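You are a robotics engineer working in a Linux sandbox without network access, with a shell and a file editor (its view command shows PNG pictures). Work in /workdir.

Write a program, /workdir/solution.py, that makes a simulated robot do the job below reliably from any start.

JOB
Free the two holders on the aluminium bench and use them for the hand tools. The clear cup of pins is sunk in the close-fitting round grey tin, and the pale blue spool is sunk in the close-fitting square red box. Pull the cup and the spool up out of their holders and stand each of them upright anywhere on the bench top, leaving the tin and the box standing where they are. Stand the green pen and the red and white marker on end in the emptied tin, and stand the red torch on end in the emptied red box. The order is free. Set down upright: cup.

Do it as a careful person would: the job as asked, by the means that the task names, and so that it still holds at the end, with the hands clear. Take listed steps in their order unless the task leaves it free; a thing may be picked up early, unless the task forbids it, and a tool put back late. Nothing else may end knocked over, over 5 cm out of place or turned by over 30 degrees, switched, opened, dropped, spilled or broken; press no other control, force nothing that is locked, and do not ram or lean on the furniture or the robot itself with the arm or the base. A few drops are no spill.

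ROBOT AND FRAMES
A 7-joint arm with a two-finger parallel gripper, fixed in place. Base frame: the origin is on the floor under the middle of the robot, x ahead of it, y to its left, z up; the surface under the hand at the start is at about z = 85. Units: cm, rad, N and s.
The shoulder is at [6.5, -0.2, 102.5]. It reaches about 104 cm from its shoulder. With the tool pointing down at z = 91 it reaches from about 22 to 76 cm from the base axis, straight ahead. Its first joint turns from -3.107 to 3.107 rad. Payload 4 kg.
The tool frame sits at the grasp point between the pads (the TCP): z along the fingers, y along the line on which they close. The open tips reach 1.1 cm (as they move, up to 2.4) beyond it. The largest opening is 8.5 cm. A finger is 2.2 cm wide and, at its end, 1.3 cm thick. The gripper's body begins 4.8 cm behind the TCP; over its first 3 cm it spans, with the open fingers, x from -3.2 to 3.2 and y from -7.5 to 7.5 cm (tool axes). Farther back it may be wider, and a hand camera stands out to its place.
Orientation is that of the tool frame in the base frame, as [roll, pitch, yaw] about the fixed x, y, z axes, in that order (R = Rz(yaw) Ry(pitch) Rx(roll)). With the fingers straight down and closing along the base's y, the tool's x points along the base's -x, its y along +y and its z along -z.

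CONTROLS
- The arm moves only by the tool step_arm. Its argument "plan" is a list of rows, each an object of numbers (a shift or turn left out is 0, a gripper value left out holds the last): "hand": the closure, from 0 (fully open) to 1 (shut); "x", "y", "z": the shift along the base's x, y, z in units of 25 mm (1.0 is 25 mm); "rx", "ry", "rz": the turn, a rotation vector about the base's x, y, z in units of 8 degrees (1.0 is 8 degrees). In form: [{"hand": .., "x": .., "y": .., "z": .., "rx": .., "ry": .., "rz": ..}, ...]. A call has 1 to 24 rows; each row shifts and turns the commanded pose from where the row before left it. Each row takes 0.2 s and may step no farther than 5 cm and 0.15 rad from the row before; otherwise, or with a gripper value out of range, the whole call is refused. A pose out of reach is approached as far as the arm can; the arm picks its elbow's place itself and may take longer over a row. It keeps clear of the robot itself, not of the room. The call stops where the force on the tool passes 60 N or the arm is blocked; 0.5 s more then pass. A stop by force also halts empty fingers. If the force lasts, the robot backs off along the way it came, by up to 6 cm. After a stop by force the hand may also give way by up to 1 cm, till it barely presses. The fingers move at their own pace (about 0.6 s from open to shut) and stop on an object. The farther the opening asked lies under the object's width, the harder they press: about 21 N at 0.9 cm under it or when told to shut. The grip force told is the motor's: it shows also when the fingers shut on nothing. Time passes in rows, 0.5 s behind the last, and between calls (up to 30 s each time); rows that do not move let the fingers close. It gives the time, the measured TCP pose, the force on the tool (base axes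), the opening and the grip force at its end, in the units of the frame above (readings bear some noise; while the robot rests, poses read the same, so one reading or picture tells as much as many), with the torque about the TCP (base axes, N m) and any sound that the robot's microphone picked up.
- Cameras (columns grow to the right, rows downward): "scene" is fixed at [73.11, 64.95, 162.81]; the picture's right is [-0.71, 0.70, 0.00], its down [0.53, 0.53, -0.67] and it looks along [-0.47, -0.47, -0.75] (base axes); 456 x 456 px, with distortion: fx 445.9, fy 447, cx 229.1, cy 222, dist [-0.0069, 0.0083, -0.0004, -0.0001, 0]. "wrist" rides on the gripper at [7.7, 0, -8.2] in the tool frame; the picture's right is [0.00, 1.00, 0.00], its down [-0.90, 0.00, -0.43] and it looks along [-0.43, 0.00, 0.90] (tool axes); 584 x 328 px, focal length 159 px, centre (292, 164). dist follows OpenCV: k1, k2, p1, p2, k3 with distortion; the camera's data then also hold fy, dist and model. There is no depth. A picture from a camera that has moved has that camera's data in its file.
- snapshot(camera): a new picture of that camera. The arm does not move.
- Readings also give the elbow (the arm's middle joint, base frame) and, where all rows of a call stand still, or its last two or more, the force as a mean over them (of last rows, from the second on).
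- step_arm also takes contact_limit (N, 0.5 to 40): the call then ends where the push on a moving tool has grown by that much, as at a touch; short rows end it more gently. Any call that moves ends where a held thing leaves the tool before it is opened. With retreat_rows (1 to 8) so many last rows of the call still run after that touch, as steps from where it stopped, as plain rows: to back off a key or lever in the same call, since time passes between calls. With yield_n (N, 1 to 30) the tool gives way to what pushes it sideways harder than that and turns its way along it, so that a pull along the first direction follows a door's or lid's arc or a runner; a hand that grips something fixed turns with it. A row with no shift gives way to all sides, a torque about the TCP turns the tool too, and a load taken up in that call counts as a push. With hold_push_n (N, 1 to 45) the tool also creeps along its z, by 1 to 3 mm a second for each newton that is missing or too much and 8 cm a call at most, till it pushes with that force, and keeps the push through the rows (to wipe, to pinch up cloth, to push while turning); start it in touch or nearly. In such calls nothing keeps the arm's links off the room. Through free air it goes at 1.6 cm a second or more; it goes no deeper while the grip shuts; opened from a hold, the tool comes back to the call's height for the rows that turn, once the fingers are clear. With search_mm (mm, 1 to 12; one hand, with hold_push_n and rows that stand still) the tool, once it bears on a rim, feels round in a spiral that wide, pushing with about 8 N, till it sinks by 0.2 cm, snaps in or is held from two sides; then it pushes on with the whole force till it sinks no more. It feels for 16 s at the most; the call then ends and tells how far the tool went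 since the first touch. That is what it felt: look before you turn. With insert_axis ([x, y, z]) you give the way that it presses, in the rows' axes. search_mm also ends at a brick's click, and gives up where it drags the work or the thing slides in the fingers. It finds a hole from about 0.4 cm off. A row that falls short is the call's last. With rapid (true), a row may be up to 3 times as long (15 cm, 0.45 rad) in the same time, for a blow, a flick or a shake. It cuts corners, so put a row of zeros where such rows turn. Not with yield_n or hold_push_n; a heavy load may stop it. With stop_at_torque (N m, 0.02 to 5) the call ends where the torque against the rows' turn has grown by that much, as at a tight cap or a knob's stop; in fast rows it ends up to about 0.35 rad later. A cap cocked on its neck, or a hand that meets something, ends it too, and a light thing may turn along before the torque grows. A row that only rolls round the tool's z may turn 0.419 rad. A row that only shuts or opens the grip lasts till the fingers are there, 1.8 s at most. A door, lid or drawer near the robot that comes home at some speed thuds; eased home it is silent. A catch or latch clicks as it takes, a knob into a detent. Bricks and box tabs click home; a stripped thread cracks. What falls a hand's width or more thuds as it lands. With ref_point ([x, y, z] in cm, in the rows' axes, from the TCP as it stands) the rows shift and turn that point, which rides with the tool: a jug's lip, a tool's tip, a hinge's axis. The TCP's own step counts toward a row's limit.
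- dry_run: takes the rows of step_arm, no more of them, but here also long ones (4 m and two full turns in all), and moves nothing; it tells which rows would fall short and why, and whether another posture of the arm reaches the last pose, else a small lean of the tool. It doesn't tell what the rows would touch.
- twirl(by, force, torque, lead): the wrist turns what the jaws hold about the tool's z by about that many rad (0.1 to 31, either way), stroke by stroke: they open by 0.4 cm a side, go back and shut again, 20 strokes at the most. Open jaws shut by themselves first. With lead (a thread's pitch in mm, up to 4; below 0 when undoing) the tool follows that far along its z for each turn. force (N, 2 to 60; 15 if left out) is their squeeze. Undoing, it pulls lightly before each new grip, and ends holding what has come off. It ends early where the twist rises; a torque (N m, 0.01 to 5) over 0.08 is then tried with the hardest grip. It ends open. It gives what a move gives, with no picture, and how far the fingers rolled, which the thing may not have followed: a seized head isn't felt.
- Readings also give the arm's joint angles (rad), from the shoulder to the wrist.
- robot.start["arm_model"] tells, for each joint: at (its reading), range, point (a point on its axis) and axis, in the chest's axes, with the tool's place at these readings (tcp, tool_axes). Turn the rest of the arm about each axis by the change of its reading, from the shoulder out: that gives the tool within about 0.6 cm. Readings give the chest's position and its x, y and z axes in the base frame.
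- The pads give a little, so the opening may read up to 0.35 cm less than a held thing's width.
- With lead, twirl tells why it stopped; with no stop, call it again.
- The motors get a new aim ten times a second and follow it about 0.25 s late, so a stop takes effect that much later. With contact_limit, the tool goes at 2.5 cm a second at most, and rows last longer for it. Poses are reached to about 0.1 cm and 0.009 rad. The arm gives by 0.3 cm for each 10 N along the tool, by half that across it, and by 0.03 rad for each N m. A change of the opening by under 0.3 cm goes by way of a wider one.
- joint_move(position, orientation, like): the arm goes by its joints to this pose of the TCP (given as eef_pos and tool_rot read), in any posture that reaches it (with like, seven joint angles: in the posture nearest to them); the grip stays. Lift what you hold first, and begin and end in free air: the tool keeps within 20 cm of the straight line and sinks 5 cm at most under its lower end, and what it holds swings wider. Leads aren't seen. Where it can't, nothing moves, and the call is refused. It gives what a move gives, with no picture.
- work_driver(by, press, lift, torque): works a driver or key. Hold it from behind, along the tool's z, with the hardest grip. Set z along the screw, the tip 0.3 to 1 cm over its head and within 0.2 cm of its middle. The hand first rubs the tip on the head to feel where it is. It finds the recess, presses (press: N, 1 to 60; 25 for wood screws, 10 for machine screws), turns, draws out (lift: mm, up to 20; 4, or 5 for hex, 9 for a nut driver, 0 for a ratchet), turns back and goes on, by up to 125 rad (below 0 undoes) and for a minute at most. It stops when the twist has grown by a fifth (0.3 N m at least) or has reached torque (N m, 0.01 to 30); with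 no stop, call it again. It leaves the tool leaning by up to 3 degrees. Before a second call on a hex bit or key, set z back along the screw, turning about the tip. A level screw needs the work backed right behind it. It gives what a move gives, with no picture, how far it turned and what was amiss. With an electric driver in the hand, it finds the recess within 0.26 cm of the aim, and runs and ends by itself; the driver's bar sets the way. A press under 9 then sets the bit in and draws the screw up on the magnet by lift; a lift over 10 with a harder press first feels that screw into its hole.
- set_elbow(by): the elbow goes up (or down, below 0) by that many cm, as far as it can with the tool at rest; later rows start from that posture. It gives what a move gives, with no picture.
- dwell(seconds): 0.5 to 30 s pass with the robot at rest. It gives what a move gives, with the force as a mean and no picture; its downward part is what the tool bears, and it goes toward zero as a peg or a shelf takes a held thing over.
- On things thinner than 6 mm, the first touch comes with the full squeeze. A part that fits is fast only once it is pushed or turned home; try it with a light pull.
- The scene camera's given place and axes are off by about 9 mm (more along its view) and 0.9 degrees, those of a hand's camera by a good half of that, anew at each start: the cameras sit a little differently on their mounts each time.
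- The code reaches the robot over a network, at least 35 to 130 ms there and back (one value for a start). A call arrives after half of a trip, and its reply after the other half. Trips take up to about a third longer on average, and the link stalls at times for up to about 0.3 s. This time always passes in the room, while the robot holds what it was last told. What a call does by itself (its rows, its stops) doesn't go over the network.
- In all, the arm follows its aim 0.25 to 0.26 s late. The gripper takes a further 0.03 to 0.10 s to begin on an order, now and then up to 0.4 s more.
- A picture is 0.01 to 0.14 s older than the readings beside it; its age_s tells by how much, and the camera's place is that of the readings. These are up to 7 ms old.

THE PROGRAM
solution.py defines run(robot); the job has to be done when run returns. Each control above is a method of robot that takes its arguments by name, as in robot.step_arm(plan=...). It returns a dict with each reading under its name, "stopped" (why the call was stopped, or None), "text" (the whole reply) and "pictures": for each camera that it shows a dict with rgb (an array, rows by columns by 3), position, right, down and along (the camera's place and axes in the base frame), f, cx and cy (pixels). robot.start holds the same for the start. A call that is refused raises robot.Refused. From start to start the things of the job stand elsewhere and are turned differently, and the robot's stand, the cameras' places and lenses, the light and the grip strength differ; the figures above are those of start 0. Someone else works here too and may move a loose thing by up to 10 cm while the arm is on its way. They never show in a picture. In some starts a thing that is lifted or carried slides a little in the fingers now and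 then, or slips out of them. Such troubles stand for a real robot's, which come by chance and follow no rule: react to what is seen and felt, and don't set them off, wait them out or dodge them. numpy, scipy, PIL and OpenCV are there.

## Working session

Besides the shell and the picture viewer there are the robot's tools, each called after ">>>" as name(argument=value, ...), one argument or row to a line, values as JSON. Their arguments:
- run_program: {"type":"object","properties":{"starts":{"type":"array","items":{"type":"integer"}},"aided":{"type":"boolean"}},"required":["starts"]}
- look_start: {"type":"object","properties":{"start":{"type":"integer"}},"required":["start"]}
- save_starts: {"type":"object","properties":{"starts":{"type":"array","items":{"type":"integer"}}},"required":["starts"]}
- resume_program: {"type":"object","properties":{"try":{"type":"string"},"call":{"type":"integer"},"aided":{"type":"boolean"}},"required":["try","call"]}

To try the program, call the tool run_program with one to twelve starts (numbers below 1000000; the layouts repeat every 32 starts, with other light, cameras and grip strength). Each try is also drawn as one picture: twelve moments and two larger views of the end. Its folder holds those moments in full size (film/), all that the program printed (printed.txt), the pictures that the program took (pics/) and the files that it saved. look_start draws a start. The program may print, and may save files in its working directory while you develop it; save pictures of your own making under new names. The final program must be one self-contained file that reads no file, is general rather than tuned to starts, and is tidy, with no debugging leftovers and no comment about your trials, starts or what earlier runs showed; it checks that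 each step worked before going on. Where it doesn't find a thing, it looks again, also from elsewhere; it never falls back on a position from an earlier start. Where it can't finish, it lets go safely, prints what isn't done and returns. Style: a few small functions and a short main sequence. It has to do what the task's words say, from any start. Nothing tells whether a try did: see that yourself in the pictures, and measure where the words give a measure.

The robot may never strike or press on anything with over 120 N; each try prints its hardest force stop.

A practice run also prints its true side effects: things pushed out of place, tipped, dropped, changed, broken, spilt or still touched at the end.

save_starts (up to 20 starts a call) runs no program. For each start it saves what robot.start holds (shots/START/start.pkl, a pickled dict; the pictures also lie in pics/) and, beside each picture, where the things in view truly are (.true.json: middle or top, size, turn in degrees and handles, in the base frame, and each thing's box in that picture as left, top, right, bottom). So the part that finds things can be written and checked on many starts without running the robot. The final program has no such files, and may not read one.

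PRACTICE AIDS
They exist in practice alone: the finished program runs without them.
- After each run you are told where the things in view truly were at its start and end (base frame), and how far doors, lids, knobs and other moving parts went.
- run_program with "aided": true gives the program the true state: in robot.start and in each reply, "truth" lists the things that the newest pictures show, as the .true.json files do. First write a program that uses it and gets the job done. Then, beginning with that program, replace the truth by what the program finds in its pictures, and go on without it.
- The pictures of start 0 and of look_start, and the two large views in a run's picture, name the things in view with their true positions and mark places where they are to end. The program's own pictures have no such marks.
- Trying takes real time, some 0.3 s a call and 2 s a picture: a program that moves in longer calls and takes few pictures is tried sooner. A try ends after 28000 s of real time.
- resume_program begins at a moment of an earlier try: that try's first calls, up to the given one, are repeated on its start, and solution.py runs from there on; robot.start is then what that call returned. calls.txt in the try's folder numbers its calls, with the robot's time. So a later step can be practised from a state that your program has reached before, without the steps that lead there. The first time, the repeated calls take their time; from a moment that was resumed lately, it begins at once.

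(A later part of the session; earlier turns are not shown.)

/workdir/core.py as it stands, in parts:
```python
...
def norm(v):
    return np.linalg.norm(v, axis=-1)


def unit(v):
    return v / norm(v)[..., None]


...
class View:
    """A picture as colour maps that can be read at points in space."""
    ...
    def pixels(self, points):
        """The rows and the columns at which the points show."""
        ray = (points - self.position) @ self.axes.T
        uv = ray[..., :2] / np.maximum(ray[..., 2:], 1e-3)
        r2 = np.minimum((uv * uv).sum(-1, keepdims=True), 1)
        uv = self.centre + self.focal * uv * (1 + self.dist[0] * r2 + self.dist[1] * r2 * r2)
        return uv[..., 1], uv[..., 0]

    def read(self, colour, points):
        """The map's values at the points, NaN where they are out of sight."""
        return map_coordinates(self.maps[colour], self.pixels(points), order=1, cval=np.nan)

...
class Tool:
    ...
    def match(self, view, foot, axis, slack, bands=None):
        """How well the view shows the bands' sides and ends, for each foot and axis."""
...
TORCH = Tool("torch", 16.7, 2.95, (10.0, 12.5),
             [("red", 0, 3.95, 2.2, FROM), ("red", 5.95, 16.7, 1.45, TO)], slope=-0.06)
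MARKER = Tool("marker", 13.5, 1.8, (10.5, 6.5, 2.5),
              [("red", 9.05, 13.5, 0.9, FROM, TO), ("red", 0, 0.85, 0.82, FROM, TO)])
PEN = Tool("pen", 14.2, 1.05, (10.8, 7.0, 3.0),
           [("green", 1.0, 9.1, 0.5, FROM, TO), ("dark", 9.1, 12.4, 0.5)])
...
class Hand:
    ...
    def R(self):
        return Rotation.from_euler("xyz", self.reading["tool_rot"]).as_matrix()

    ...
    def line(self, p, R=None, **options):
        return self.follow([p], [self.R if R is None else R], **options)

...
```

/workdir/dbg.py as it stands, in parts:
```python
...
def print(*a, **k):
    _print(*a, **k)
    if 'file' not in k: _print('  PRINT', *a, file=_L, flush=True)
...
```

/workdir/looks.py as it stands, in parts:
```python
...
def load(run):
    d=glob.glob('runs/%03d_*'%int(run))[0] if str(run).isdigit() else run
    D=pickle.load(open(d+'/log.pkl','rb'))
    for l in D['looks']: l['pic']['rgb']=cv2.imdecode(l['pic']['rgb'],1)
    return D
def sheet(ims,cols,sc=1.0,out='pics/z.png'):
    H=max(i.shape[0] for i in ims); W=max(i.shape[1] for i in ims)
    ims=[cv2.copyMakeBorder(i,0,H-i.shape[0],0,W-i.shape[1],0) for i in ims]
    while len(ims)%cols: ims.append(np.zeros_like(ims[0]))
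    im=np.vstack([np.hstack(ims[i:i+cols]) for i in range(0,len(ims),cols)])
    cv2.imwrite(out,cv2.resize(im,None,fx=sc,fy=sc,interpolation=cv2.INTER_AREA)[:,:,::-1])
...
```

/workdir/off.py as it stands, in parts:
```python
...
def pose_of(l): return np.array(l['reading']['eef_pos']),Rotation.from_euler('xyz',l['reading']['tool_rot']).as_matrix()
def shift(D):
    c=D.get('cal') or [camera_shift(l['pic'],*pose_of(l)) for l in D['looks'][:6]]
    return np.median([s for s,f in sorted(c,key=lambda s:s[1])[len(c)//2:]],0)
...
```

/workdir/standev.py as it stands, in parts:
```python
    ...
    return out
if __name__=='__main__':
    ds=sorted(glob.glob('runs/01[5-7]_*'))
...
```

View /workdir/runs/021_start50/film.png

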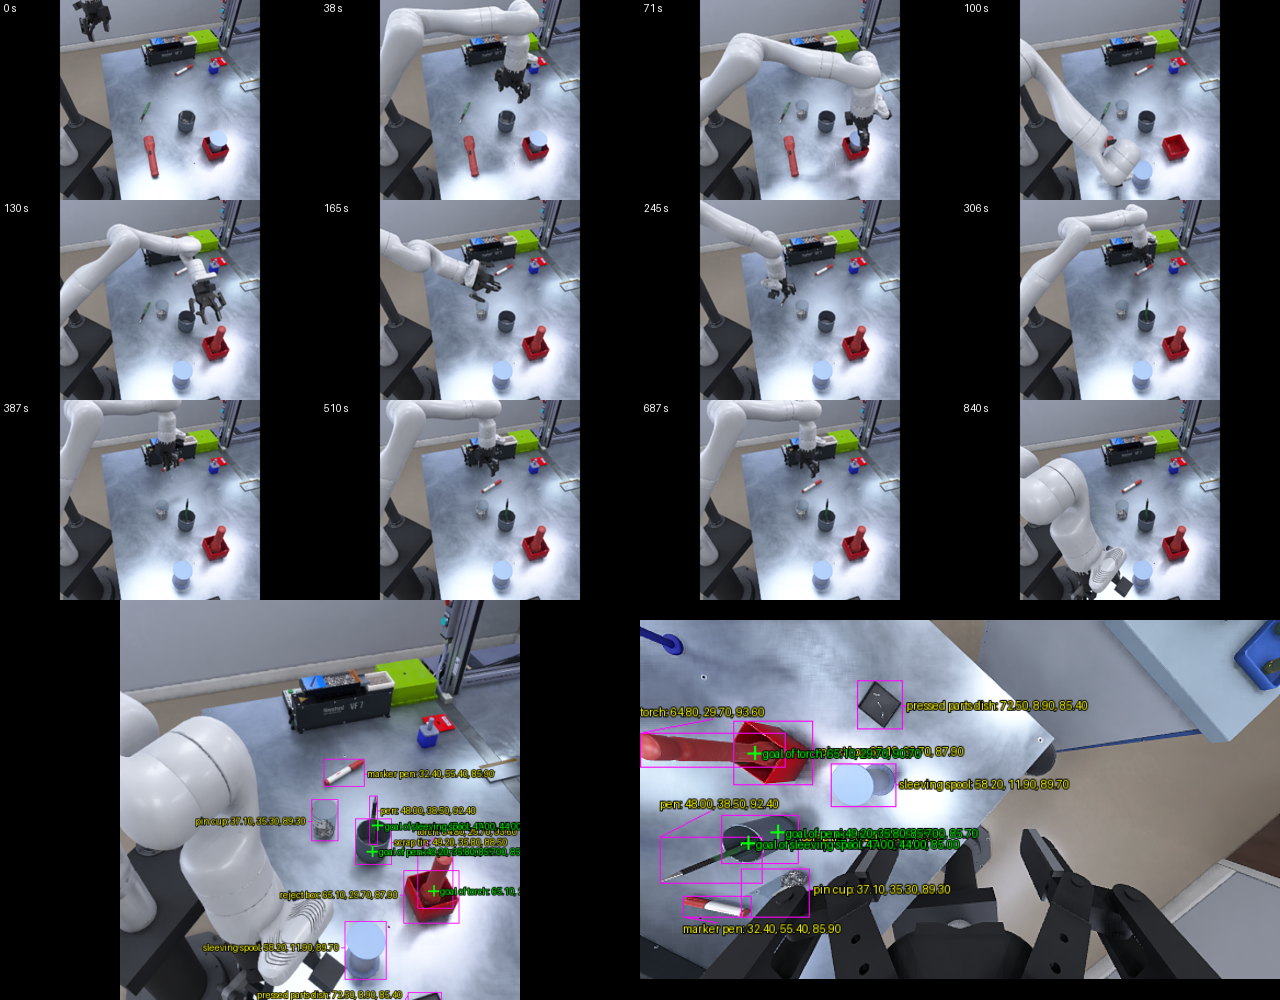

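```bash
cd /workdir && cat off.py; cat > held2.py <<'E'
from off import *
import sys
ims=[]
for a in sys.argv[1:]:
    d,ks=a.split(':'); D=looks.load(d)
    H=D['held']; pairs=[(H[i-1],H[i]) for i in range(1,len(H)) if not H[i]['first']]
    for k in ks.split(','):
      for h in pairs[int(k)]:
        l=D['looks'][h['look']]; im=l['pic']['rgb'].copy()
        for b,c in enumerate(h['colours']):
            if np.isfinite(c): cv2.line(im,(345,int(b)),(351,int(b)),(int(255*c),int(255*c),255-int(255*c)),1)
        im=im[:,232:352].copy(); cv2.putText(im,'%s %d c%d'%(d[-2:],h['look'],np.sum(pairs[int(k)][0]['colours']-h['colours']>0.6)),(2,12),0,0.4,(255,255,0),1); ims.append(im)
looks.sheet(ims,min(12,len(ims)))
E
python held2.py runs/021_start41:2,3 runs/021_start45:1 runs/021_start48:0 runs/021_start51:0,1,2,3,6,7,8 runs/021_start47:1
```

```text
# offline replay helpers
from core import *
import core, looks
N=dict(tin='scrap tin', box='reject box', torch='torch', pen='pen', marker='marker pen')
TH={('tin',1):TIN,('box',1):BOX,('box',2):FULL_BOX,('torch',0):TORCH,('pen',0):PEN,('marker',0):MARKER}
def pose_of(l): return np.array(l['reading']['eef_pos']),Rotation.from_euler('xyz',l['reading']['tool_rot']).as_matrix()
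def shift(D):
    c=D.get('cal') or [camera_shift(l['pic'],*pose_of(l)) for l in D['looks'][:6]]
    return np.median([s for s,f in sorted(c,key=lambda s:s[1])[len(c)//2:]],0)
def views(D):
    sh=shift(D); return [View(l['pic'],sh,True) if l['camera']=='wrist' else View(l['pic']) for l in D['looks']]
def err(th,x,t):
    m=90 if th.name=='box' else 360
    return np.r_[x[:2]-t['centre'][:2],0 if th is TIN else (np.degrees(x[2])-t['yaw']-180*(th is TORCH)+m/2)%m-m/2]
```

View /workdir/pics/z.png

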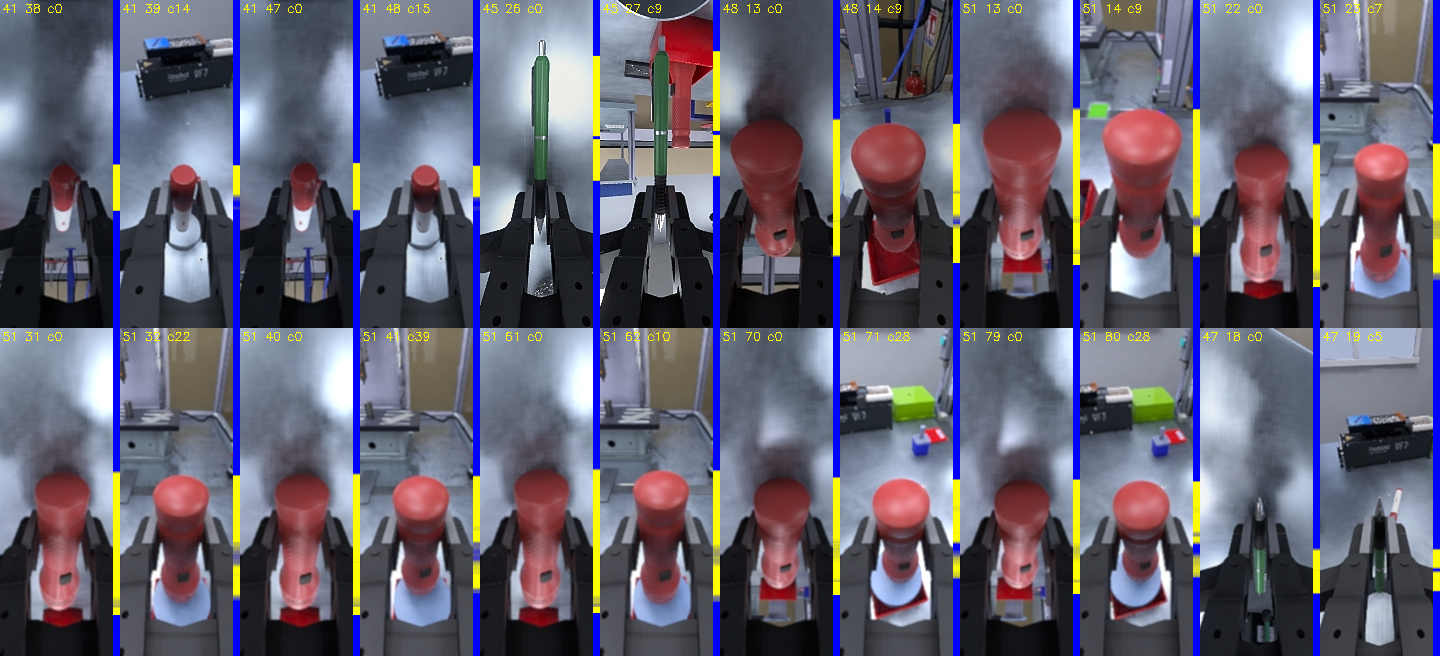

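```bash
cd /workdir && cat > pairs.py <<'E'
from off import *
import glob,pickle,re,sys
out=[]
for d in sorted(glob.glob('runs/0*_start*')):
    try: D=pickle.load(open(d+'/log.pkl','rb'))
    except Exception: continue
    H=D.get('held')
    if not H: continue
    sh=shift(D)
    for i in range(1,len(H)):
        if 'first' not in H[i] or H[i]['first'] or H[i-1]['name']!=H[i]['name']: continue
        rec=dict(run=d[5:],name=H[i]['name'],balls=H[i]['balls'],alpha=H[i].get('alpha',0),sh=sh,looks=[D['looks'][h['look']] for h in H[i-1:i+1]],k=H[i]['look'])
        out.append(rec)
pickle.dump(out,open('pairs.pkl','wb'))
from collections import Counter
print(len(out),Counter(r['run'][:3] for r in out),Counter(r['name'] for r in out))
print([(r['run'],r['name'],r['alpha']) for r in out if r['alpha']])
E
python pairs.py; grep -h SLIDE runs/01[5-8]*/log.txt | head -80 | awk '{printf "%s | ", $0} NR%2==0{print ""}' | cut -c1-200
```

```text
  SLIDE torch [0.3, 0.1, -0.3] h 17.0 dz 0.1 |   SLIDE pen [-0.1, -0.2, -0.0] h 14.2 dz 0.0 | 
  SLIDE marker [-0.1, 0.0, 0.0] h 13.5 dz -0.0 |   SLIDE torch [-0.0, 0.0, -0.3] h 16.9 dz -0.2 | 
  SLIDE pen [-0.2, 0.1, 0.1] h 14.1 dz -0.3 |   SLIDE marker [-0.1, 0.1, 0.0] h 13.5 dz -0.0 | 
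  SLIDE torch [-0.3, 0.1, -0.5] h 17.0 dz -0.4 |   SLIDE pen [-0.0, 0.0, 0.1] h 14.3 dz -0.2 | 
  SLIDE marker [0.0, 0.1, -0.0] h 13.6 dz 0.0 |   SLIDE torch [0.4, -0.0, -0.2] h 17.1 dz -0.4 | 
  SLIDE pen [-0.2, 0.1, 0.1] h 14.2 dz -0.3 |   SLIDE marker [0.0, -0.0, 0.0] h 13.5 dz -0.1 | 
  SLIDE torch [-0.1, 0.1, -0.3] h 17.0 dz -0.2 |   SLIDE pen [-0.1, -0.4, 0.1] h 14.3 dz -0.1 | 
  SLIDE marker [-0.3, 0.1, 0.1] h 13.5 dz -0.2 |   SLIDE torch [-0.2, 0.1, -0.3] h 17.1 dz -0.3 | 
  SLIDE pen [-0.3, 0.1, 0.3] h 14.2 dz -0.5 |   SLIDE marker [-0.2, 0.0, 0.1] h 13.5 dz -0.2 | 
  SLIDE torch [-0.1, 0.0, -0.3] h 16.9 dz -0.0 |   SLIDE pen [-0.3, 0.2, 0.1] h 14.2 dz -0.4 | 
  SLIDE marker [-0.3, -0.0, -0.1] h 13.6 dz 0.3 |   SLIDE torch [0.1, 0.1, -0.4] h 17.0 dz 0.1 | 
  SLIDE pen [-0.0, 0.1, -0.0] h 14.2 dz -0.1 |   SLIDE marker [0.0, 0.1, -0.0] h 13.5 dz 0.1 | 
  SLIDE torch [0.0, 0.0, -0.3] h 16.9 dz 0.0 |   SLIDE pen [0.0, 0.1, 0.1] h 14.2 dz -0.1 | 
  SLIDE marker [-0.2, -0.1, 0.1] h 13.6 dz 0.1 |   SLIDE torch [-0.3, -0.0, -0.3] h 17.0 dz -0.3 | 
  SLIDE pen [-0.9, 0.1, 0.2] h 14.2 dz -1.0 |   SLIDE marker [-0.1, 0.0, -0.1] h 13.6 dz -0.2 | 
  SLIDE torch [0.1, 0.2, -0.3] h 16.9 dz 0.0 |   SLIDE pen [-0.0, -0.1, -0.1] h 14.2 dz -0.1 | 
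  SLIDE marker [-0.2, -0.0, -0.0] h 13.6 dz 0.2 |   SLIDE torch [-0.7, 0.1, 0.1] h 17.0 dz -0.9 | 
  SLIDE pen [-0.5, 0.1, 0.2] h 14.2 dz -0.6 |   SLIDE marker [-0.1, 0.1, -0.1] h 13.6 dz -0.2 | 
  SLIDE torch [0.1, -0.0, -0.3] h 16.9 dz -0.1 |   SLIDE pen [-0.1, -0.1, 0.2] h 14.2 dz -0.2 | 
  SLIDE marker [-0.0, 0.1, 0.1] h 13.5 dz 0.0 |   SLIDE torch [-0.4, -0.0, -0.3] h 17.0 dz -0.4 | 
  SLIDE pen [-0.3, -0.2, -0.1] h 14.2 dz 0.2 |   SLIDE marker [-0.1, 0.0, 0.0] h 13.5 dz -0.1 | 
  SLIDE torch [-0.3, 0.1, -0.1] h 17.1 dz -0.5 |   SLIDE pen [-0.2, 0.1, 0.2] h 14.2 dz -0.4 | 
  SLIDE marker [-0.0, 0.1, 0.2] h 13.6 dz -0.2 |   SLIDE torch [-0.0, -0.0, -0.4] h 17.0 dz -0.0 | 
  SLIDE pen [-0.0, 0.1, 0.0] h 14.2 dz -0.1 |   SLIDE marker [0.2, -0.0, -0.1] h 13.5 dz 0.3 | 
  SLIDE torch [-0.1, 0.0, -0.3] h 17.0 dz -0.2 |   SLIDE pen [-0.1, -0.2, -0.0] h 14.2 dz -0.0 | 
  SLIDE marker [0.0, 0.0, 0.0] h 13.5 dz -0.0 |   SLIDE torch [-0.1, -0.2, 2.0] h 16.6 dz -0.7 | 
  SLIDE pen [-0.1, 0.2, 0.1] h 14.2 dz -0.3 |   SLIDE marker [1.0, 0.2, 1.9] h 13.4 dz 0.4 | 
  SLIDE torch [-0.1, 0.1, -0.3] h 17.0 dz -0.2 change 0.38 |   SLIDE torch [-0.2, 0.1, -0.4] h 17.0 dz -0.2 change 0.28 | 
  SLIDE pen [0.0, -0.1, 0.0] h 14.2 dz -0.1 change 0.01 |   SLIDE marker [-0.2, 0.0, -0.1] h 13.5 dz 0.1 change 0.00 | 
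  SLIDE torch [0.0, 0.0, -0.4] h 17.0 dz -0.0 change 0.23 |   SLIDE torch [0.2, 0.1, 0.5] h 16.8 dz -0.1 change 49 | 
  SLIDE torch [0.1, 0.0, 0.1] h 17.3 dz -0.3 change 15 |   SLIDE torch [-0.1, 0.0, -0.3] h 17.0 dz -0.1 change 0 | 
  SLIDE pen [0.2, 0.1, 1.2] h 14.2 dz -0.3 change 25 |   SLIDE pen [-0.3, 0.1, 0.4] h 14.3 dz -0.5 change 6 | 
  SLIDE marker [-0.7, -0.0, 0.6] h 13.6 dz 0.4 change 14 |   SLIDE marker [-0.4, -0.1, 0.0] h 13.5 dz 0.3 change 0 | 
  SLIDE torch [0.6, 0.1, 0.3] h 16.8 dz 0.3 change 43 |   SLIDE torch [0.2, 0.0, 0.0] h 17.2 dz -0.1 change 2 | 
  SLIDE pen [0.3, 0.1, 1.2] h 14.2 dz 0.0 change 32 |   SLIDE pen [-0.3, -0.1, 0.2] h 14.3 dz -0.0 change 9 | 
  SLIDE pen [-0.1, 0.1, 0.1] h 14.2 dz -0.2 change 2 |   SLIDE marker [0.2, 0.0, 1.0] h 13.7 dz 0.1 change 11 | 
  SLIDE marker [-0.0, -0.0, -0.0] h 13.5 dz -0.0 change 0 |   SLIDE torch [0.1, 0.0, 0.8] h 16.9 dz -0.1 change 10 | 
  SLIDE torch [-0.0, 0.0, 0.2] h 17.3 dz -0.2 change 2 |   SLIDE pen [-0.6, -0.2, 1.0] h 14.3 dz 0.1 change 25 | 
  SLIDE pen [-0.2, 0.1, 0.4] h 14.2 dz -0.4 change 6 |   SLIDE marker [0.2, 0.0, 0.9] h 13.7 dz -0.2 change 12 | 
  SLIDE marker [-0.1, -0.0, 0.1] h 13.5 dz -0.2 change 0 |   SLIDE torch [0.4, 0.0, 0.5] h 16.9 dz 0.0 change 39 | Traceback (most recent call last):
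  File "/workdir/pairs.py", line 7, in <module>
    H=D.get('held')
      ^^^^^
AttributeError: 'list' object has no attribute 'get'
```

```bash
cd /workdir && python - <<'E'
import re
s=open('pairs.py').read()
s=s.replace("    H=D.get('held')\n","    H=D.get('held') if isinstance(D,dict) else None\n")
s=s.replace("        out.append(rec)","""        l=rec['looks'][1]; t=l['truth'].get(N[rec['name']]); p,R=pose_of(l)
        rec['slide']=np.round((np.array(t['centre'])-p)@R-rec['balls'][:,:3].mean(0),1) if t else None
        out.append(rec)""")
open('pairs.py','w').write(s)
E
python pairs.py; python - <<'E'
import pickle
D=pickle.load(open('/workdir/runs/016_start27/log.pkl','rb')); print(D.keys(), len(D['looks']))
E
grep -nE "HELD|SLIDE|FIND (torch|pen|marker)" runs/016_start27/log.txt | cut -c1-120 | head -30
```

```text
81 Counter({'021': 49, '018': 27, '017': 5}) Counter({'torch': 32, 'marker': 27, 'pen': 22})
[('018_start10', 'torch', 25), ('018_start10', 'torch', 12), ('018_start10', 'pen', 15), ('018_start10', 'pen', 4), ('018_start10', 'marker', 12), ('018_start11', 'torch', 25), ('018_start11', 'torch', 12), ('018_start11', 'pen', 15), ('018_start11', 'pen', 4), ('018_start11', 'marker', 12), ('018_start21', 'torch', 25), ('018_start21', 'torch', 12), ('018_start21', 'pen', 15), ('018_start21', 'pen', 4), ('018_start21', 'marker', 12), ('018_start26', 'torch', 25), ('018_start26', 'torch', 12), ('018_start26', 'pen', 4), ('018_start26', 'marker', 25), ('018_start26', 'marker', 12)]
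dict_keys(['looks', 'finds', 'start', 'cal']) 83
16:  FIND torch look 4 n 5 [63.5, -0.2, 4.5] fit 0.89 err [0.13, 0.27] 1 
17:  FIND pen look 4 n 5 [22.1, 26.7, 1.6] fit 0.78 err [-0.29, -0.03] -0 
18:  FIND marker look 4 n 5 [23.4, 60.2, 4.8] fit 0.88 err [-0.13, 0.26] 1 
32:  HELD cup 6.09 tilt 0 cam -
55:  HELD spool 6.67 tilt 10 cam up
69:  FIND torch look 11 n 1 [63.5, -0.6, 4.5] fit 0.93 err [0.1, -0.11] 1 
72:  FIND torch look 12 n 1 [63.5, -0.6, 4.5] fit 0.94 err [0.14, -0.08] 1 
76:  HELD torch 2.96 tilt 20 cam dn
83:  SLIDE torch [-0.1, -0.2, 2.0] h 16.6 dz -0.7
103:  FIND pen look 15 n 1 [22.2, 26.7, 1.5] fit 0.72 err [-0.22, -0.04] -0 
106:  FIND pen look 16 n 1 [22.2, 26.8, 1.5] fit 0.71 err [-0.23, 0.11] -0 
110:  HELD pen 0.9 tilt 30 cam dn
116:  SLIDE pen [-0.1, 0.2, 0.1] h 14.2 dz -0.3
136:  FIND marker look 19 n 1 [23.8, 59.9, 4.8] fit 0.78 err [0.28, -0.05] 0 
139:  FIND marker look 20 n 1 [23.7, 59.8, 4.8] fit 0.74 err [0.17, -0.05] 0 
143:  HELD marker 2.01 tilt 20 cam dn
152:  SLIDE marker [1.0, 0.2, 1.9] h 13.4 dz 0.4
179:  FIND torch look 27 n 5 [70.9, 30.7, 4.1] fit 0.57 err [1.88, -1.88] 23 
190:  FIND torch look 28 n 1 [68.6, 34.1, 3.5] fit 0.47 err [-0.37, 1.51] -14 
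195:  FIND torch look 29 n 1 [69.5, 32.4, 3.8] fit 0.60 err [0.47, -0.2] 5 
198:  FIND torch look 30 n 1 [69.2, 32.6, 3.7] fit 0.58 err [0.21, 0.03] 2 
201:  FIND torch look 31 n 1 [69.2, 32.7, 3.7] fit 0.49 err [0.21, 0.14] 1 
218:  FIND torch look 36 n 5 [69.9, 31.6, 3.9] fit 0.53 err [0.8, -0.99] 13 
230:  FIND torch look 37 n 1 [68.8, 33.0, 3.6] fit 0.48 err [-0.27, 0.38] -5 
236:  FIND torch look 38 n 1 [69.3, 32.5, 3.8] fit 0.62 err [0.18, -0.11] 3 
239:  FIND torch look 39 n 1 [69.0, 32.6, 3.7] fit 0.48 err [-0.08, -0.03] 1 
256:  FIND torch look 44 n 5 [68.0, 36.3, 3.2] fit 0.52 err [-1.0, 3.75] -27 
277:  FIND torch look 49 n 5 [70.8, 30.7, 4.1] fit 0.59 err [1.82, -1.95] 23 
288:  FIND torch look 50 n 1 [68.1, 33.8, 3.5] fit 0.49 err [-0.87, 1.18] -13 
293:  FIND torch look 51 n 1 [69.1, 32.0, 3.8] fit 0.59 err [0.09, -0.56] 5 
```

```bash
cd /workdir && cat > pairev.py <<'E'
from off import *
import pickle
P=pickle.load(open('pairs.pkl','rb')); T=dict(torch=TORCH,pen=PEN,marker=MARKER)
try: S=pickle.load(open('strips.pkl','rb'))
except Exception: S={}
for r in P:
    key=(r['run'],r['k']); tool=T[r['name']]
    if key not in S:
        S[key]=[]
        for l in r['looks']:
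            pic=dict(l['pic']); pic['rgb']=cv2.imdecode(pic['rgb'],1); v=View(pic,r['sh'],True); p,R=pose_of(l)
            pts=p+r['balls'][:,:3]@R.T; rows,cols=v.pixels(pts); c=int(cols.mean())
            S[key].append(dict(rows=rows,map=v.maps[tool.bands[0][0]][:,c-40:c+41].copy(),rgb=pic['rgb'][:,c-40:c+41].copy(),dist=norm(pts-v.position)))
pickle.dump(S,open('strips.pkl','wb'))
def measure(tool,s):
    half=int(4+4*tool.radius); a,b=(x['map'][:,40-half:41+half].max(1) for x in s); rows=s[0]['rows']
    idx=np.arange(len(a)); old=np.sum(((a-b)*(abs(idx-rows[[0,-1]].mean())<np.ptp(rows)/2+2*half))>0.6)
    half=3; a,b=(x['map'][:,40-half:41+half].max(1) for x in s)
    sign=np.sign(rows[0]-rows[-1]); t=(idx-rows[0])*sign; margin=159*tool.radius/s[0]['dist'][0]
    ok=t<margin
    ea=t[ok&(a>0.8)].max(initial=-200); eb=t[(t<=ea)&(b>0.2)].max(initial=-200)
    return old,ea,ea-eb
if __name__=='__main__':
  for n in T:
    print(n,' '.join('%s:%s%d/%d(%d)%s'%(r['run'][2:].replace('_start','.'),'a%d '%r['alpha'] if r['alpha'] else '',*np.array(measure(T[n],S[r['run'],r['k']]))[[0,2,1]],'' if r['slide'] is None or not r['alpha'] else ' z%.1f'%r['slide'][2])+' |' for r in P if r['name']==n))
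E
python pairev.py
```

```text
torch 7.17:2/0(17) | 7.17:0/0(15) | 7.17:0/0(16) | 8.10:a25 49/0(15) z0.5 | 8.10:a12 15/0(13) z0.1 | 8.10:0/0(15) | 8.11:a25 43/0(14) z0.3 | 8.11:a12 1/0(15) z0.0 | 8.21:a25 10/1(16) z0.8 | 8.21:a12 2/2(-3) z0.2 | 8.26:a25 39/0(15) z0.5 | 8.26:a12 14/0(13) z0.1 | 8.26:0/0(10) | 1.40:0/0(15) | 1.41:2/0(10) | 1.42:0/0(-8) | 1.43:0/0(10) | 1.44:2/0(7) | 1.45:1/0(17) | 1.46:0/0(13) | 1.47:0/0(13) | 1.48:9/0(14) | 1.48:0/0(14) | 1.49:5/0(10) | 1.50:0/0(9) | 1.51:9/0(-44) | 1.51:7/0(5) | 1.51:22/0(-7) | 1.51:39/0(-9) | 1.51:10/0(-4) | 1.51:28/0(-47) | 1.51:28/0(-44) |
pen 7.17:1/0(-12) | 8.10:a15 25/19(-7) z1.2 | 8.10:a4 6/3(-5) z0.4 | 8.11:a15 32/28(-4) z1.2 | 8.11:a4 9/7(-8) z0.2 | 8.11:2/0(-1) | 8.21:a15 25/21(-17) z1.0 | 8.21:a4 6/6(0) z0.4 | 8.26:a4 8/6(-2) z0.4 | 1.40:4/0(-5) | 1.41:4/1(-1) | 1.42:0/0(-17) | 1.43:0/0(-13) | 1.44:0/0(-2) | 1.45:9/0(-16) | 1.45:0/0(1) | 1.46:1/0(-2) | 1.47:5/1(0) | 1.48:3/3(-1) | 1.49:0/0(-16) | 1.50:2/0(-1) | 1.51:0/0(-4) |
marker 7.17:1/0(6) | 8.10:a12 14/18(3) z0.6 | 8.10:0/0(3) | 8.11:a12 11/25(7) z1.0 | 8.11:0/0(6) | 8.21:a12 12/5(-29) z0.9 | 8.21:0/0(-28) | 8.26:a25 0/0(0) z1.8 | 8.26:a12 16/17(-28) z1.0 | 8.26:0/0(-29) | 1.40:1/0(-29) | 1.41:14/10(-18) | 1.41:15/12(-17) | 1.41:17/13(-16) | 1.41:16/13(-19) | 1.41:13/13(-17) | 1.41:13/12(-17) | 1.41:13/13(-17) | 1.42:0/0(5) | 1.43:0/0(6) | 1.44:2/1(-26) | 1.45:0/0(5) | 1.46:0/0(-58) | 1.47:2/2(5) | 1.48:1/0(-39) | 1.49:2/1(4) | 1.51:0/0(4) |
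```

```bash
cd /workdir && cat > pivfit.py <<'E'
from off import *
import pickle
P=pickle.load(open('pairs.pkl','rb')); T=dict(torch=TORCH,pen=PEN,marker=MARKER)
def view_of(r,i):
    l=r['looks'][i]; pic=dict(l['pic']); pic['rgb']=cv2.imdecode(pic['rgb'],1); return (View(pic,r['sh'],True),*pose_of(l))
AL=np.radians(np.arange(-9,46,3))
def profile(r,i,bands=None):
    tool=T[r['name']]; v,p,R=view_of(r,i)
    foot,top=r['balls'][[0,-1],:3]; axis=unit(top-foot); pinch=foot-foot[0]/axis[0]*axis
    A,Sl,Dz,Dy=(a.ravel() for a in np.meshgrid(AL,np.arange(-0.6,1.6,0.3),[-0.4,-0.2,0,0.2,0.4],[-0.15,0,0.15],indexing='ij'))
    rot=Rotation.from_rotvec(np.outer(A*np.sign(axis[0]),[0,1,0]))
    ax=rot.apply(axis); ft=pinch+rot.apply(foot-pinch)-Sl[:,None]*ax+np.c_[0*Dz,Dy,Dz]
    s=tool.match(v,p+ft@R.T,ax@R.T,0,bands)
    return s.reshape(len(AL),-1).max(1)
if __name__=='__main__':
  for n in T:
    out=[]
    for r in P:
        if r['name']!=n: continue
        b,a=profile(r,0),profile(r,1); near=abs(AL)<0.11
        out.append('%s%s:%s%d>%d %.2f/%.2f'%(r['run'][2:].replace('_start','.'),'u' if r['balls'][0,0]>0 else 'd','A%d '%r['alpha'] if r['alpha'] else '',np.degrees(AL[b.argmax()]),np.degrees(AL[a.argmax()]),a.max(),a[near].max()))
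    print(n,' | '.join(out))
E
python pivfit.py
```

```text
torch 7.17d:0>6 0.82/0.82 | 7.17d:0>6 0.60/0.60 | 7.17d:0>6 0.65/0.65 | 8.10d:A25 0>42 0.19/0.07 | 8.10d:A12 0>45 0.27/0.17 | 8.10d:3>9 0.57/0.57 | 8.11d:A25 0>18 0.12/0.07 | 8.11d:A12 0>12 0.61/0.53 | 8.21d:A25 3>24 0.69/0.53 | 8.21d:A12 3>12 0.86/0.69 | 8.26d:A25 3>29 0.16/0.10 | 8.26d:A12 0>9 0.37/0.32 | 8.26d:0>3 0.57/0.57 | 1.40u:6>0 0.77/0.77 | 1.41d:0>-9 0.39/0.37 | 1.42d:0>3 0.59/0.59 | 1.43d:0>9 0.45/0.45 | 1.44d:6>6 0.90/0.90 | 1.45d:3>9 0.79/0.79 | 1.46u:3>0 0.70/0.70 | 1.47u:0>3 0.70/0.70 | 1.48d:0>3 0.43/0.43 | 1.48d:3>3 0.51/0.51 | 1.49d:0>-3 0.37/0.37 | 1.50d:3>3 0.63/0.63 | 1.51d:3>0 0.79/0.79 | 1.51d:3>0 0.70/0.70 | 1.51d:3>3 0.67/0.67 | 1.51d:3>6 0.61/0.61 | 1.51d:3>3 0.70/0.70 | 1.51d:3>3 0.56/0.56 | 1.51d:3>3 0.56/0.56
pen 7.17u:14>12 0.70/0.68 | 8.10d:A15 6>27 0.55/0.37 | 8.10d:A4 6>21 0.79/0.63 | 8.11d:A15 12>29 0.55/0.39 | 8.11u:A4 -6>21 0.65/0.61 | 8.11d:3>24 0.76/0.60 | 8.21u:A15 3>18 0.52/0.41 | 8.21d:A4 3>6 0.63/0.63 | 8.26d:A4 0>18 0.60/0.58 | 1.40d:14>18 0.71/0.62 | 1.41d:0>9 0.50/0.48 | 1.42u:9>12 0.75/0.66 | 1.43d:0>0 0.56/0.56 | 1.44d:14>14 0.68/0.65 | 1.45u:45>3 0.77/0.77 | 1.45d:0>18 0.83/0.67 | 1.46d:18>18 0.69/0.59 | 1.47d:0>18 0.73/0.57 | 1.48d:9>3 0.56/0.56 | 1.49u:0>14 0.67/0.60 | 1.50d:18>0 0.58/0.58 | 1.51d:24>24 0.73/0.55
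marker 7.17u:3>-3 0.51/0.51 | 8.10u:A12 0>14 0.86/0.71 | 8.10u:0>0 0.90/0.90 | 8.11d:A12 0>12 0.36/0.24 | 8.11u:-3>-3 0.73/0.73 | 8.21d:A12 6>12 0.37/0.36 | 8.21d:6>18 0.55/0.54 | 8.26u:A25 6>18 0.44/0.37 | 8.26d:A12 0>9 0.33/0.33 | 8.26d:0>-9 0.44/0.43 | 1.40d:0>0 0.52/0.52 | 1.41d:0>9 0.41/0.40 | 1.41d:6>6 0.45/0.45 | 1.41d:6>6 0.43/0.43 | 1.41d:12>9 0.44/0.44 | 1.41d:0>6 0.45/0.45 | 1.41d:3>0 0.42/0.42 | 1.41d:0>3 0.47/0.47 | 1.42u:0>0 0.93/0.93 | 1.43d:0>0 0.67/0.67 | 1.44d:0>3 0.54/0.54 | 1.45u:3>3 0.73/0.73 | 1.46d:-9>0 0.73/0.73 | 1.47u:3>0 0.72/0.72 | 1.48d:0>0 0.51/0.51 | 1.49u:3>3 0.59/0.59 | 1.51u:3>0 0.75/0.75
```

```bash
cd /workdir && cat > pairev2.py <<'E'
from pairev import *
def red(rgb,name,off):
    r,g,b=np.moveaxis(rgb.astype(float)+off,-1,0)
    return 1-np.maximum(r,b)/g if name=='pen' else 1-np.maximum(g,b)/r
def m(tool,s,hi,lo,half,mg):
    a,b=(x['map'][:,40-half:41+half].max(1) for x in s); rows=s[0]['rows']; idx=np.arange(len(a))
    marg=mg*159*tool.radius/s[0]['dist']
    inside=(idx>(rows-marg).min())&(idx<(rows+marg).max())
    return np.sum(inside&(a>hi)&(b<lo))
for n in T:
    R=[r for r in P if r['name']==n]
    for hi,lo,half,mg in (0.8,0.3,int(4+4*T[n].radius),1),(0.8,0.1,int(4+4*T[n].radius),1),(0.9,0.05,int(4+4*T[n].radius),0.7),(0.8,0.1,4,1),(0.9,0.02,4,0.7),(0.6,0.02,6,0.7):
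        v=[m(T[n],S[r['run'],r['k']],hi,lo,half,mg) for r in R]
        print(n,hi,lo,half,mg,'true',['%d:%d'%(r['alpha'],x) for r,x in zip(R,v) if r['alpha']>5],'false',sorted([int(x) for r,x in zip(R,v) if not r['alpha']])[::-1][:10])
E
python pairev2.py | sed "s/'//g"; python held2.py runs/018_start10:0,1,2 runs/018_start11:0 runs/018_start21:0,1 runs/018_start26:0,4,5 runs/018_start10:5 runs/018_start11:5 runs/018_start21:4
```

```text
torch 0.8 0.3 12 1 true [25:47, 12:15, 25:41, 12:0, 25:7, 12:2, 25:39, 12:15] false [18, 14, 13, 8, 5, 4, 2, 1, 0, 0]
torch 0.8 0.1 12 1 true [25:47, 12:14, 25:40, 12:0, 25:7, 12:2, 25:39, 12:14] false [13, 10, 6, 3, 2, 2, 0, 0, 0, 0]
torch 0.9 0.05 12 0.7 true [25:47, 12:14, 25:38, 12:0, 25:5, 12:2, 25:37, 12:14] false [3, 3, 2, 1, 1, 0, 0, 0, 0, 0]
torch 0.8 0.1 4 1 true [25:47, 12:14, 25:40, 12:0, 25:8, 12:1, 25:39, 12:16] false [3, 3, 2, 1, 1, 1, 1, 0, 0, 0]
torch 0.9 0.02 4 0.7 true [25:47, 12:14, 25:38, 12:0, 25:6, 12:1, 25:38, 12:14] false [2, 1, 1, 1, 0, 0, 0, 0, 0, 0]
torch 0.6 0.02 6 0.7 true [25:48, 12:14, 25:42, 12:1, 25:7, 12:2, 25:38, 12:14] false [10, 8, 4, 3, 3, 2, 0, 0, 0, 0]
pen 0.8 0.3 6 1 true [15:18, 15:29, 15:25] false [8, 4, 3, 3, 1, 1, 0, 0, 0, 0]
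pen 0.8 0.1 6 1 true [15:16, 15:27, 15:24] false [6, 3, 3, 1, 0, 0, 0, 0, 0, 0]
pen 0.9 0.05 6 0.7 true [15:14, 15:15, 15:23] false [6, 3, 2, 1, 0, 0, 0, 0, 0, 0]
pen 0.8 0.1 4 1 true [15:16, 15:28, 15:24] false [6, 3, 3, 1, 0, 0, 0, 0, 0, 0]
pen 0.9 0.02 4 0.7 true [15:14, 15:16, 15:23] false [6, 3, 2, 1, 0, 0, 0, 0, 0, 0]
pen 0.6 0.02 6 0.7 true [15:21, 15:29, 15:24] false [7, 3, 2, 2, 2, 2, 1, 1, 0, 0]
marker 0.8 0.3 7 1 true [12:13, 12:8, 12:10, 25:0, 12:16] false [15, 15, 14, 13, 12, 12, 10, 2, 2, 1]
marker 0.8 0.1 7 1 true [12:13, 12:8, 12:5, 25:0, 12:13] false [13, 11, 10, 7, 5, 5, 5, 2, 1, 1]
marker 0.9 0.05 7 0.7 true [12:13, 12:5, 12:5, 25:0, 12:10] false [10, 9, 5, 4, 3, 2, 1, 1, 1, 1]
marker 0.8 0.1 4 1 true [12:12, 12:8, 12:5, 25:0, 12:13] false [14, 12, 10, 10, 7, 6, 5, 2, 1, 1]
marker 0.9 0.02 4 0.7 true [12:12, 12:4, 12:5, 25:0, 12:8] false [11, 9, 6, 3, 2, 2, 2, 1, 1, 0]
marker 0.6 0.02 6 0.7 true [12:14, 12:7, 12:5, 25:0, 12:9] false [11, 8, 5, 4, 3, 2, 2, 2, 1, 0]
```

View /workdir/pics/z.png

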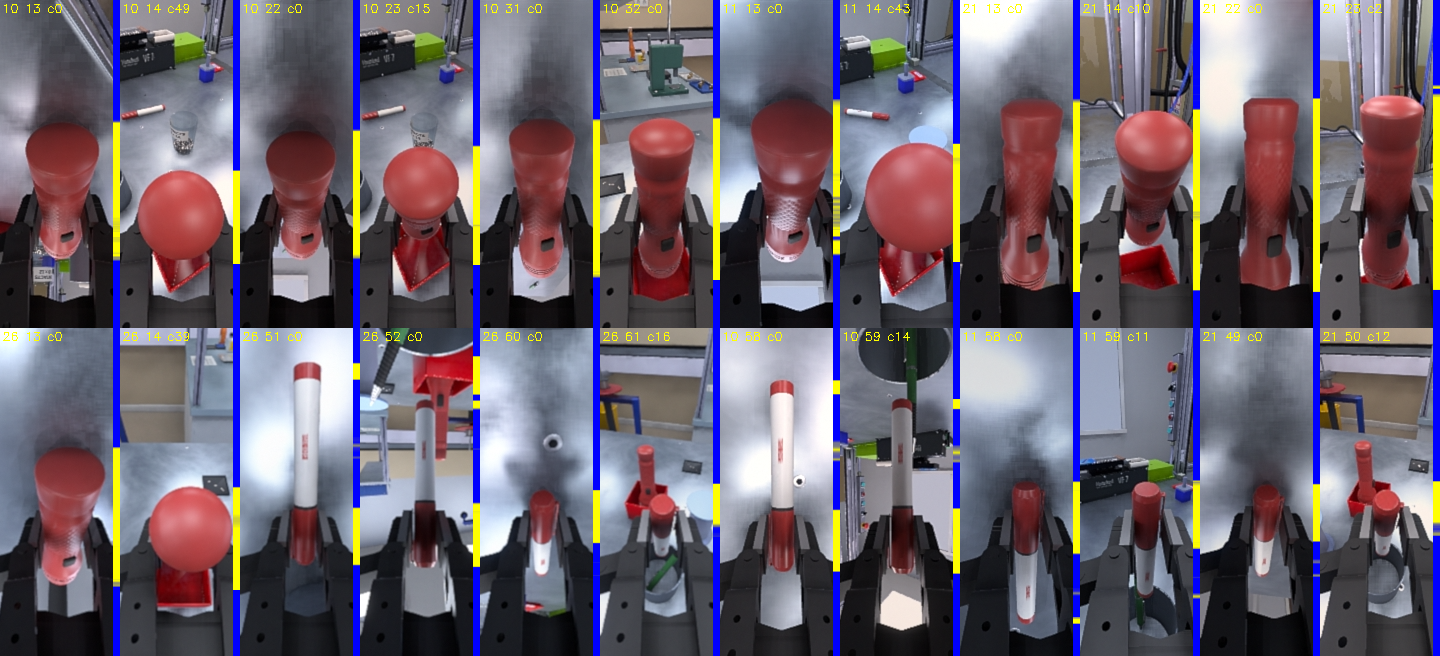

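```bash
cd /workdir && cat > sing.py <<'E'
import glob,re,numpy as np,sys
rows=[]; ref=[]
for d in sorted(glob.glob('runs/0*_start*')):
    if int(d[5:8])<int(sys.argv[1]): continue
    prev=None; refused=False
    for l in open(d+'/log.txt'):
        if 'REFUSED' in l:
            refused=True; like=eval(l[l.rindex('['):]); ref.append((d[5:],prev,like)); continue
        m=re.search(r' F (\[.*?\]) q (\[.*?\])(.*)',l)
        if not m: continue
        F,q=np.array(eval(m[1])),np.array(eval(m[2]))
        if prev is not None:
            w=np.linspace(prev,q,20); s=np.hypot(w[:,1],w[:,5]).min(); s2=np.hypot(w[:,5],np.cos(w[:,4])).min()
            if s<0.4 or s2<0.3 or 'limit' in m[3]: rows.append((round(s,2),round(s2,2),d[5:],l.split()[0],refused,int(np.linalg.norm(F)),prev[[1,4,5]].tolist(),q[[1,4,5]].tolist(),m[3].strip()[:30]))
        prev=q; refused=False
rows.sort()
print(len(rows),len(ref))
for r in rows[:int(sys.argv[2])]: print(*r)
import pickle; pickle.dump(ref,open('ref.pkl','wb'))
print('refusals by min|q2| on the way:',np.histogram([abs(np.linspace(p,l,20)[:,1]).min() for _,p,l in ref],[0,0.05,0.15,0.25,0.4,2])[0])
print('refusals by min|q6| on the way:',np.histogram([abs(np.linspace(p,l,20)[:,5]).min() for _,p,l in ref],[0,0.05,0.15,0.25,0.4,3])[0])
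E
python sing.py 12 45; cat runs/0{12,13,14,15,16,17,18,19,20,21}*/log.txt | grep -c " join "
```

```text
162 65
0.0 0.92 021_start50 step True 20 [0.0, -0.2, 0.0] [0.1, -0.4, 0.0] stopped in row 1: the force on
0.0 0.95 014_start7 join False 2 [0.0, -0.3, 0.0] [0.2, -0.4, -0.6] LIKE 0.02
0.0 0.96 014_start7 step True 7 [-0.1, 0.1, 0.7] [0.0, -0.3, 0.0] 
0.0 0.96 021_start50 join False 19 [0.0, -0.3, 0.0] [-0.0, -0.1, 0.0] the force on the tool passed i
0.0 0.96 021_start50 step False 48 [0.0, -0.2, 0.1] [0.0, -0.3, 0.0] 
0.0 0.96 021_start50 step True 1 [0.0, -0.5, 0.4] [0.0, -0.2, 0.0] 
0.0 0.99 021_start50 join False 1 [-0.0, -0.1, 0.0] [0.0, -0.3, 0.4] LIKE 0.10
0.02 0.97 018_start21 join False 0 [0.1, -0.2, 0.3] [-0.1, -0.3, -0.3] LIKE 0.05
0.04 0.47 013_start18 join False 1 [0.0, -1.2, -0.3] [0.1, -0.6, 0.6] LIKE 0.07
0.06 0.97 014_start12 join False 0 [0.2, -0.0, 0.4] [0.0, 0.3, -0.2] LIKE 0.16
0.07 0.92 021_start50 dwel False 54 [0.1, -0.4, 0.0] [0.0, -0.2, 0.1] 
0.08 0.79 018_start21 join False 0 [0.0, -0.7, -0.2] [0.3, -0.4, 0.5] LIKE 0.03
0.1 0.65 021_start48 join False 1 [0.1, 0.9, -0.2] [0.1, 0.8, 0.1] LIKE 0.08
0.1 0.79 018_start26 join False 0 [0.0, -0.7, -0.2] [0.4, -0.4, 0.5] LIKE 0.02
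0.1 0.88 013_start18 join False 1 [0.1, -0.4, 0.1] [0.1, -0.6, -0.3] LIKE 0.01
0.1 0.88 015_start18 join False 1 [0.1, -0.4, 0.0] [0.1, -0.6, -0.3] LIKE 0.02
0.1 0.92 015_start18 join False 1 [0.2, -0.5, 0.4] [0.1, -0.4, 0.0] LIKE 0.15
0.1 0.96 021_start44 join False 0 [0.1, -0.0, 0.4] [0.1, 0.4, -0.3] LIKE 0.15
0.12 0.7 016_start16 join False 0 [0.1, 0.8, -0.1] [0.2, 0.6, 0.3] LIKE 0.06
0.14 0.61 021_start41 join False 1 [0.1, 1.0, -0.3] [0.2, 0.7, 0.4] LIKE 0.01
0.14 0.69 016_start16 join False 0 [0.1, 1.0, -0.5] [0.1, 0.8, -0.1] LIKE 0.03
0.14 0.7 021_start48 join False 1 [0.1, 0.8, 0.1] [0.1, 0.7, 0.4] LIKE 0.05
0.14 0.93 013_start18 join False 1 [0.2, -0.5, 0.4] [0.1, -0.4, 0.1] LIKE 0.10
0.15 0.63 015_start9 join False 1 [0.1, 1.0, -0.4] [0.2, 0.7, 0.4] LIKE 0.05
0.15 0.85 014_start12 join False 0 [0.1, 0.6, -0.2] [0.3, 0.4, 0.5] LIKE 0.02
0.15 0.85 021_start44 join False 1 [0.1, 0.6, -0.2] [0.3, 0.4, 0.5] LIKE 0.01
0.15 0.99 018_start26 join False 0 [0.2, 0.1, 0.3] [0.1, -0.3, -0.3] LIKE 0.01
0.16 0.54 015_start18 join False 2 [0.0, -1.1, -0.3] [0.5, -0.6, 0.5] LIKE 0.02
0.16 0.62 021_start49 join False 1 [0.1, 1.0, -0.3] [0.2, 0.6, 0.2] LIKE 0.04
0.16 0.9 013_start4 join False 1 [0.1, -0.5, -0.4] [0.2, -0.4, 0.3] LIKE 0.02
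0.19 0.76 021_start40 join False 1 [0.2, 0.7, -0.0] [0.1, 0.4, 0.4] LIKE 0.10
0.2 0.76 021_start40 join False 1 [0.4, 0.7, -0.4] [0.2, 0.7, -0.0] LIKE 0.21
0.2 0.79 018_start21 grip False 1 [0.0, -0.7, -0.2] [0.0, -0.7, -0.2] 
0.2 0.79 018_start21 step False 0 [0.2, -0.3, -0.6] [0.0, -0.7, -0.2] 
0.2 0.79 018_start26 grip False 1 [0.0, -0.7, -0.2] [0.0, -0.7, -0.2] 
0.2 0.79 018_start26 step False 0 [0.2, -0.2, -0.6] [0.0, -0.7, -0.2] 
0.2 0.84 021_start49 join False 2 [0.2, 0.6, 0.2] [0.2, 0.5, -0.4] LIKE 0.01
0.2 0.91 021_start48 join False 2 [0.2, 0.3, 0.2] [0.2, 0.6, -0.5] LIKE 0.02
0.2 0.98 014_start12 join False 0 [0.0, 0.3, -0.2] [0.2, 0.3, -0.2] LIKE 0.03
0.2 0.98 014_start8 join False 1 [0.2, -0.2, -0.1] [0.2, -0.1, 0.4] LIKE 0.00
0.2 0.98 016_start27 join False 1 [0.2, 0.2, -0.8] [0.2, 0.2, 0.0] LIKE 0.03
0.2 0.98 016_start27 join False 1 [0.2, 0.2, 0.0] [0.3, 0.2, 0.8] LIKE 0.02
0.2 0.99 013_start9 join False 2 [0.2, -0.1, 0.1] [0.2, 0.2, -0.1] LIKE 0.02
0.2 0.99 014_start9 join False 2 [0.2, -0.1, 0.1] [0.2, 0.2, -0.1] LIKE 0.01
0.2 0.99 015_start9 join False 2 [0.2, -0.1, 0.1] [0.2, 0.2, -0.1] LIKE 0.02
refusals by min|q2| on the way: [27  2 16  4 16]
refusals by min|q6| on the way: [ 7  0  0  0 58]
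4597
```

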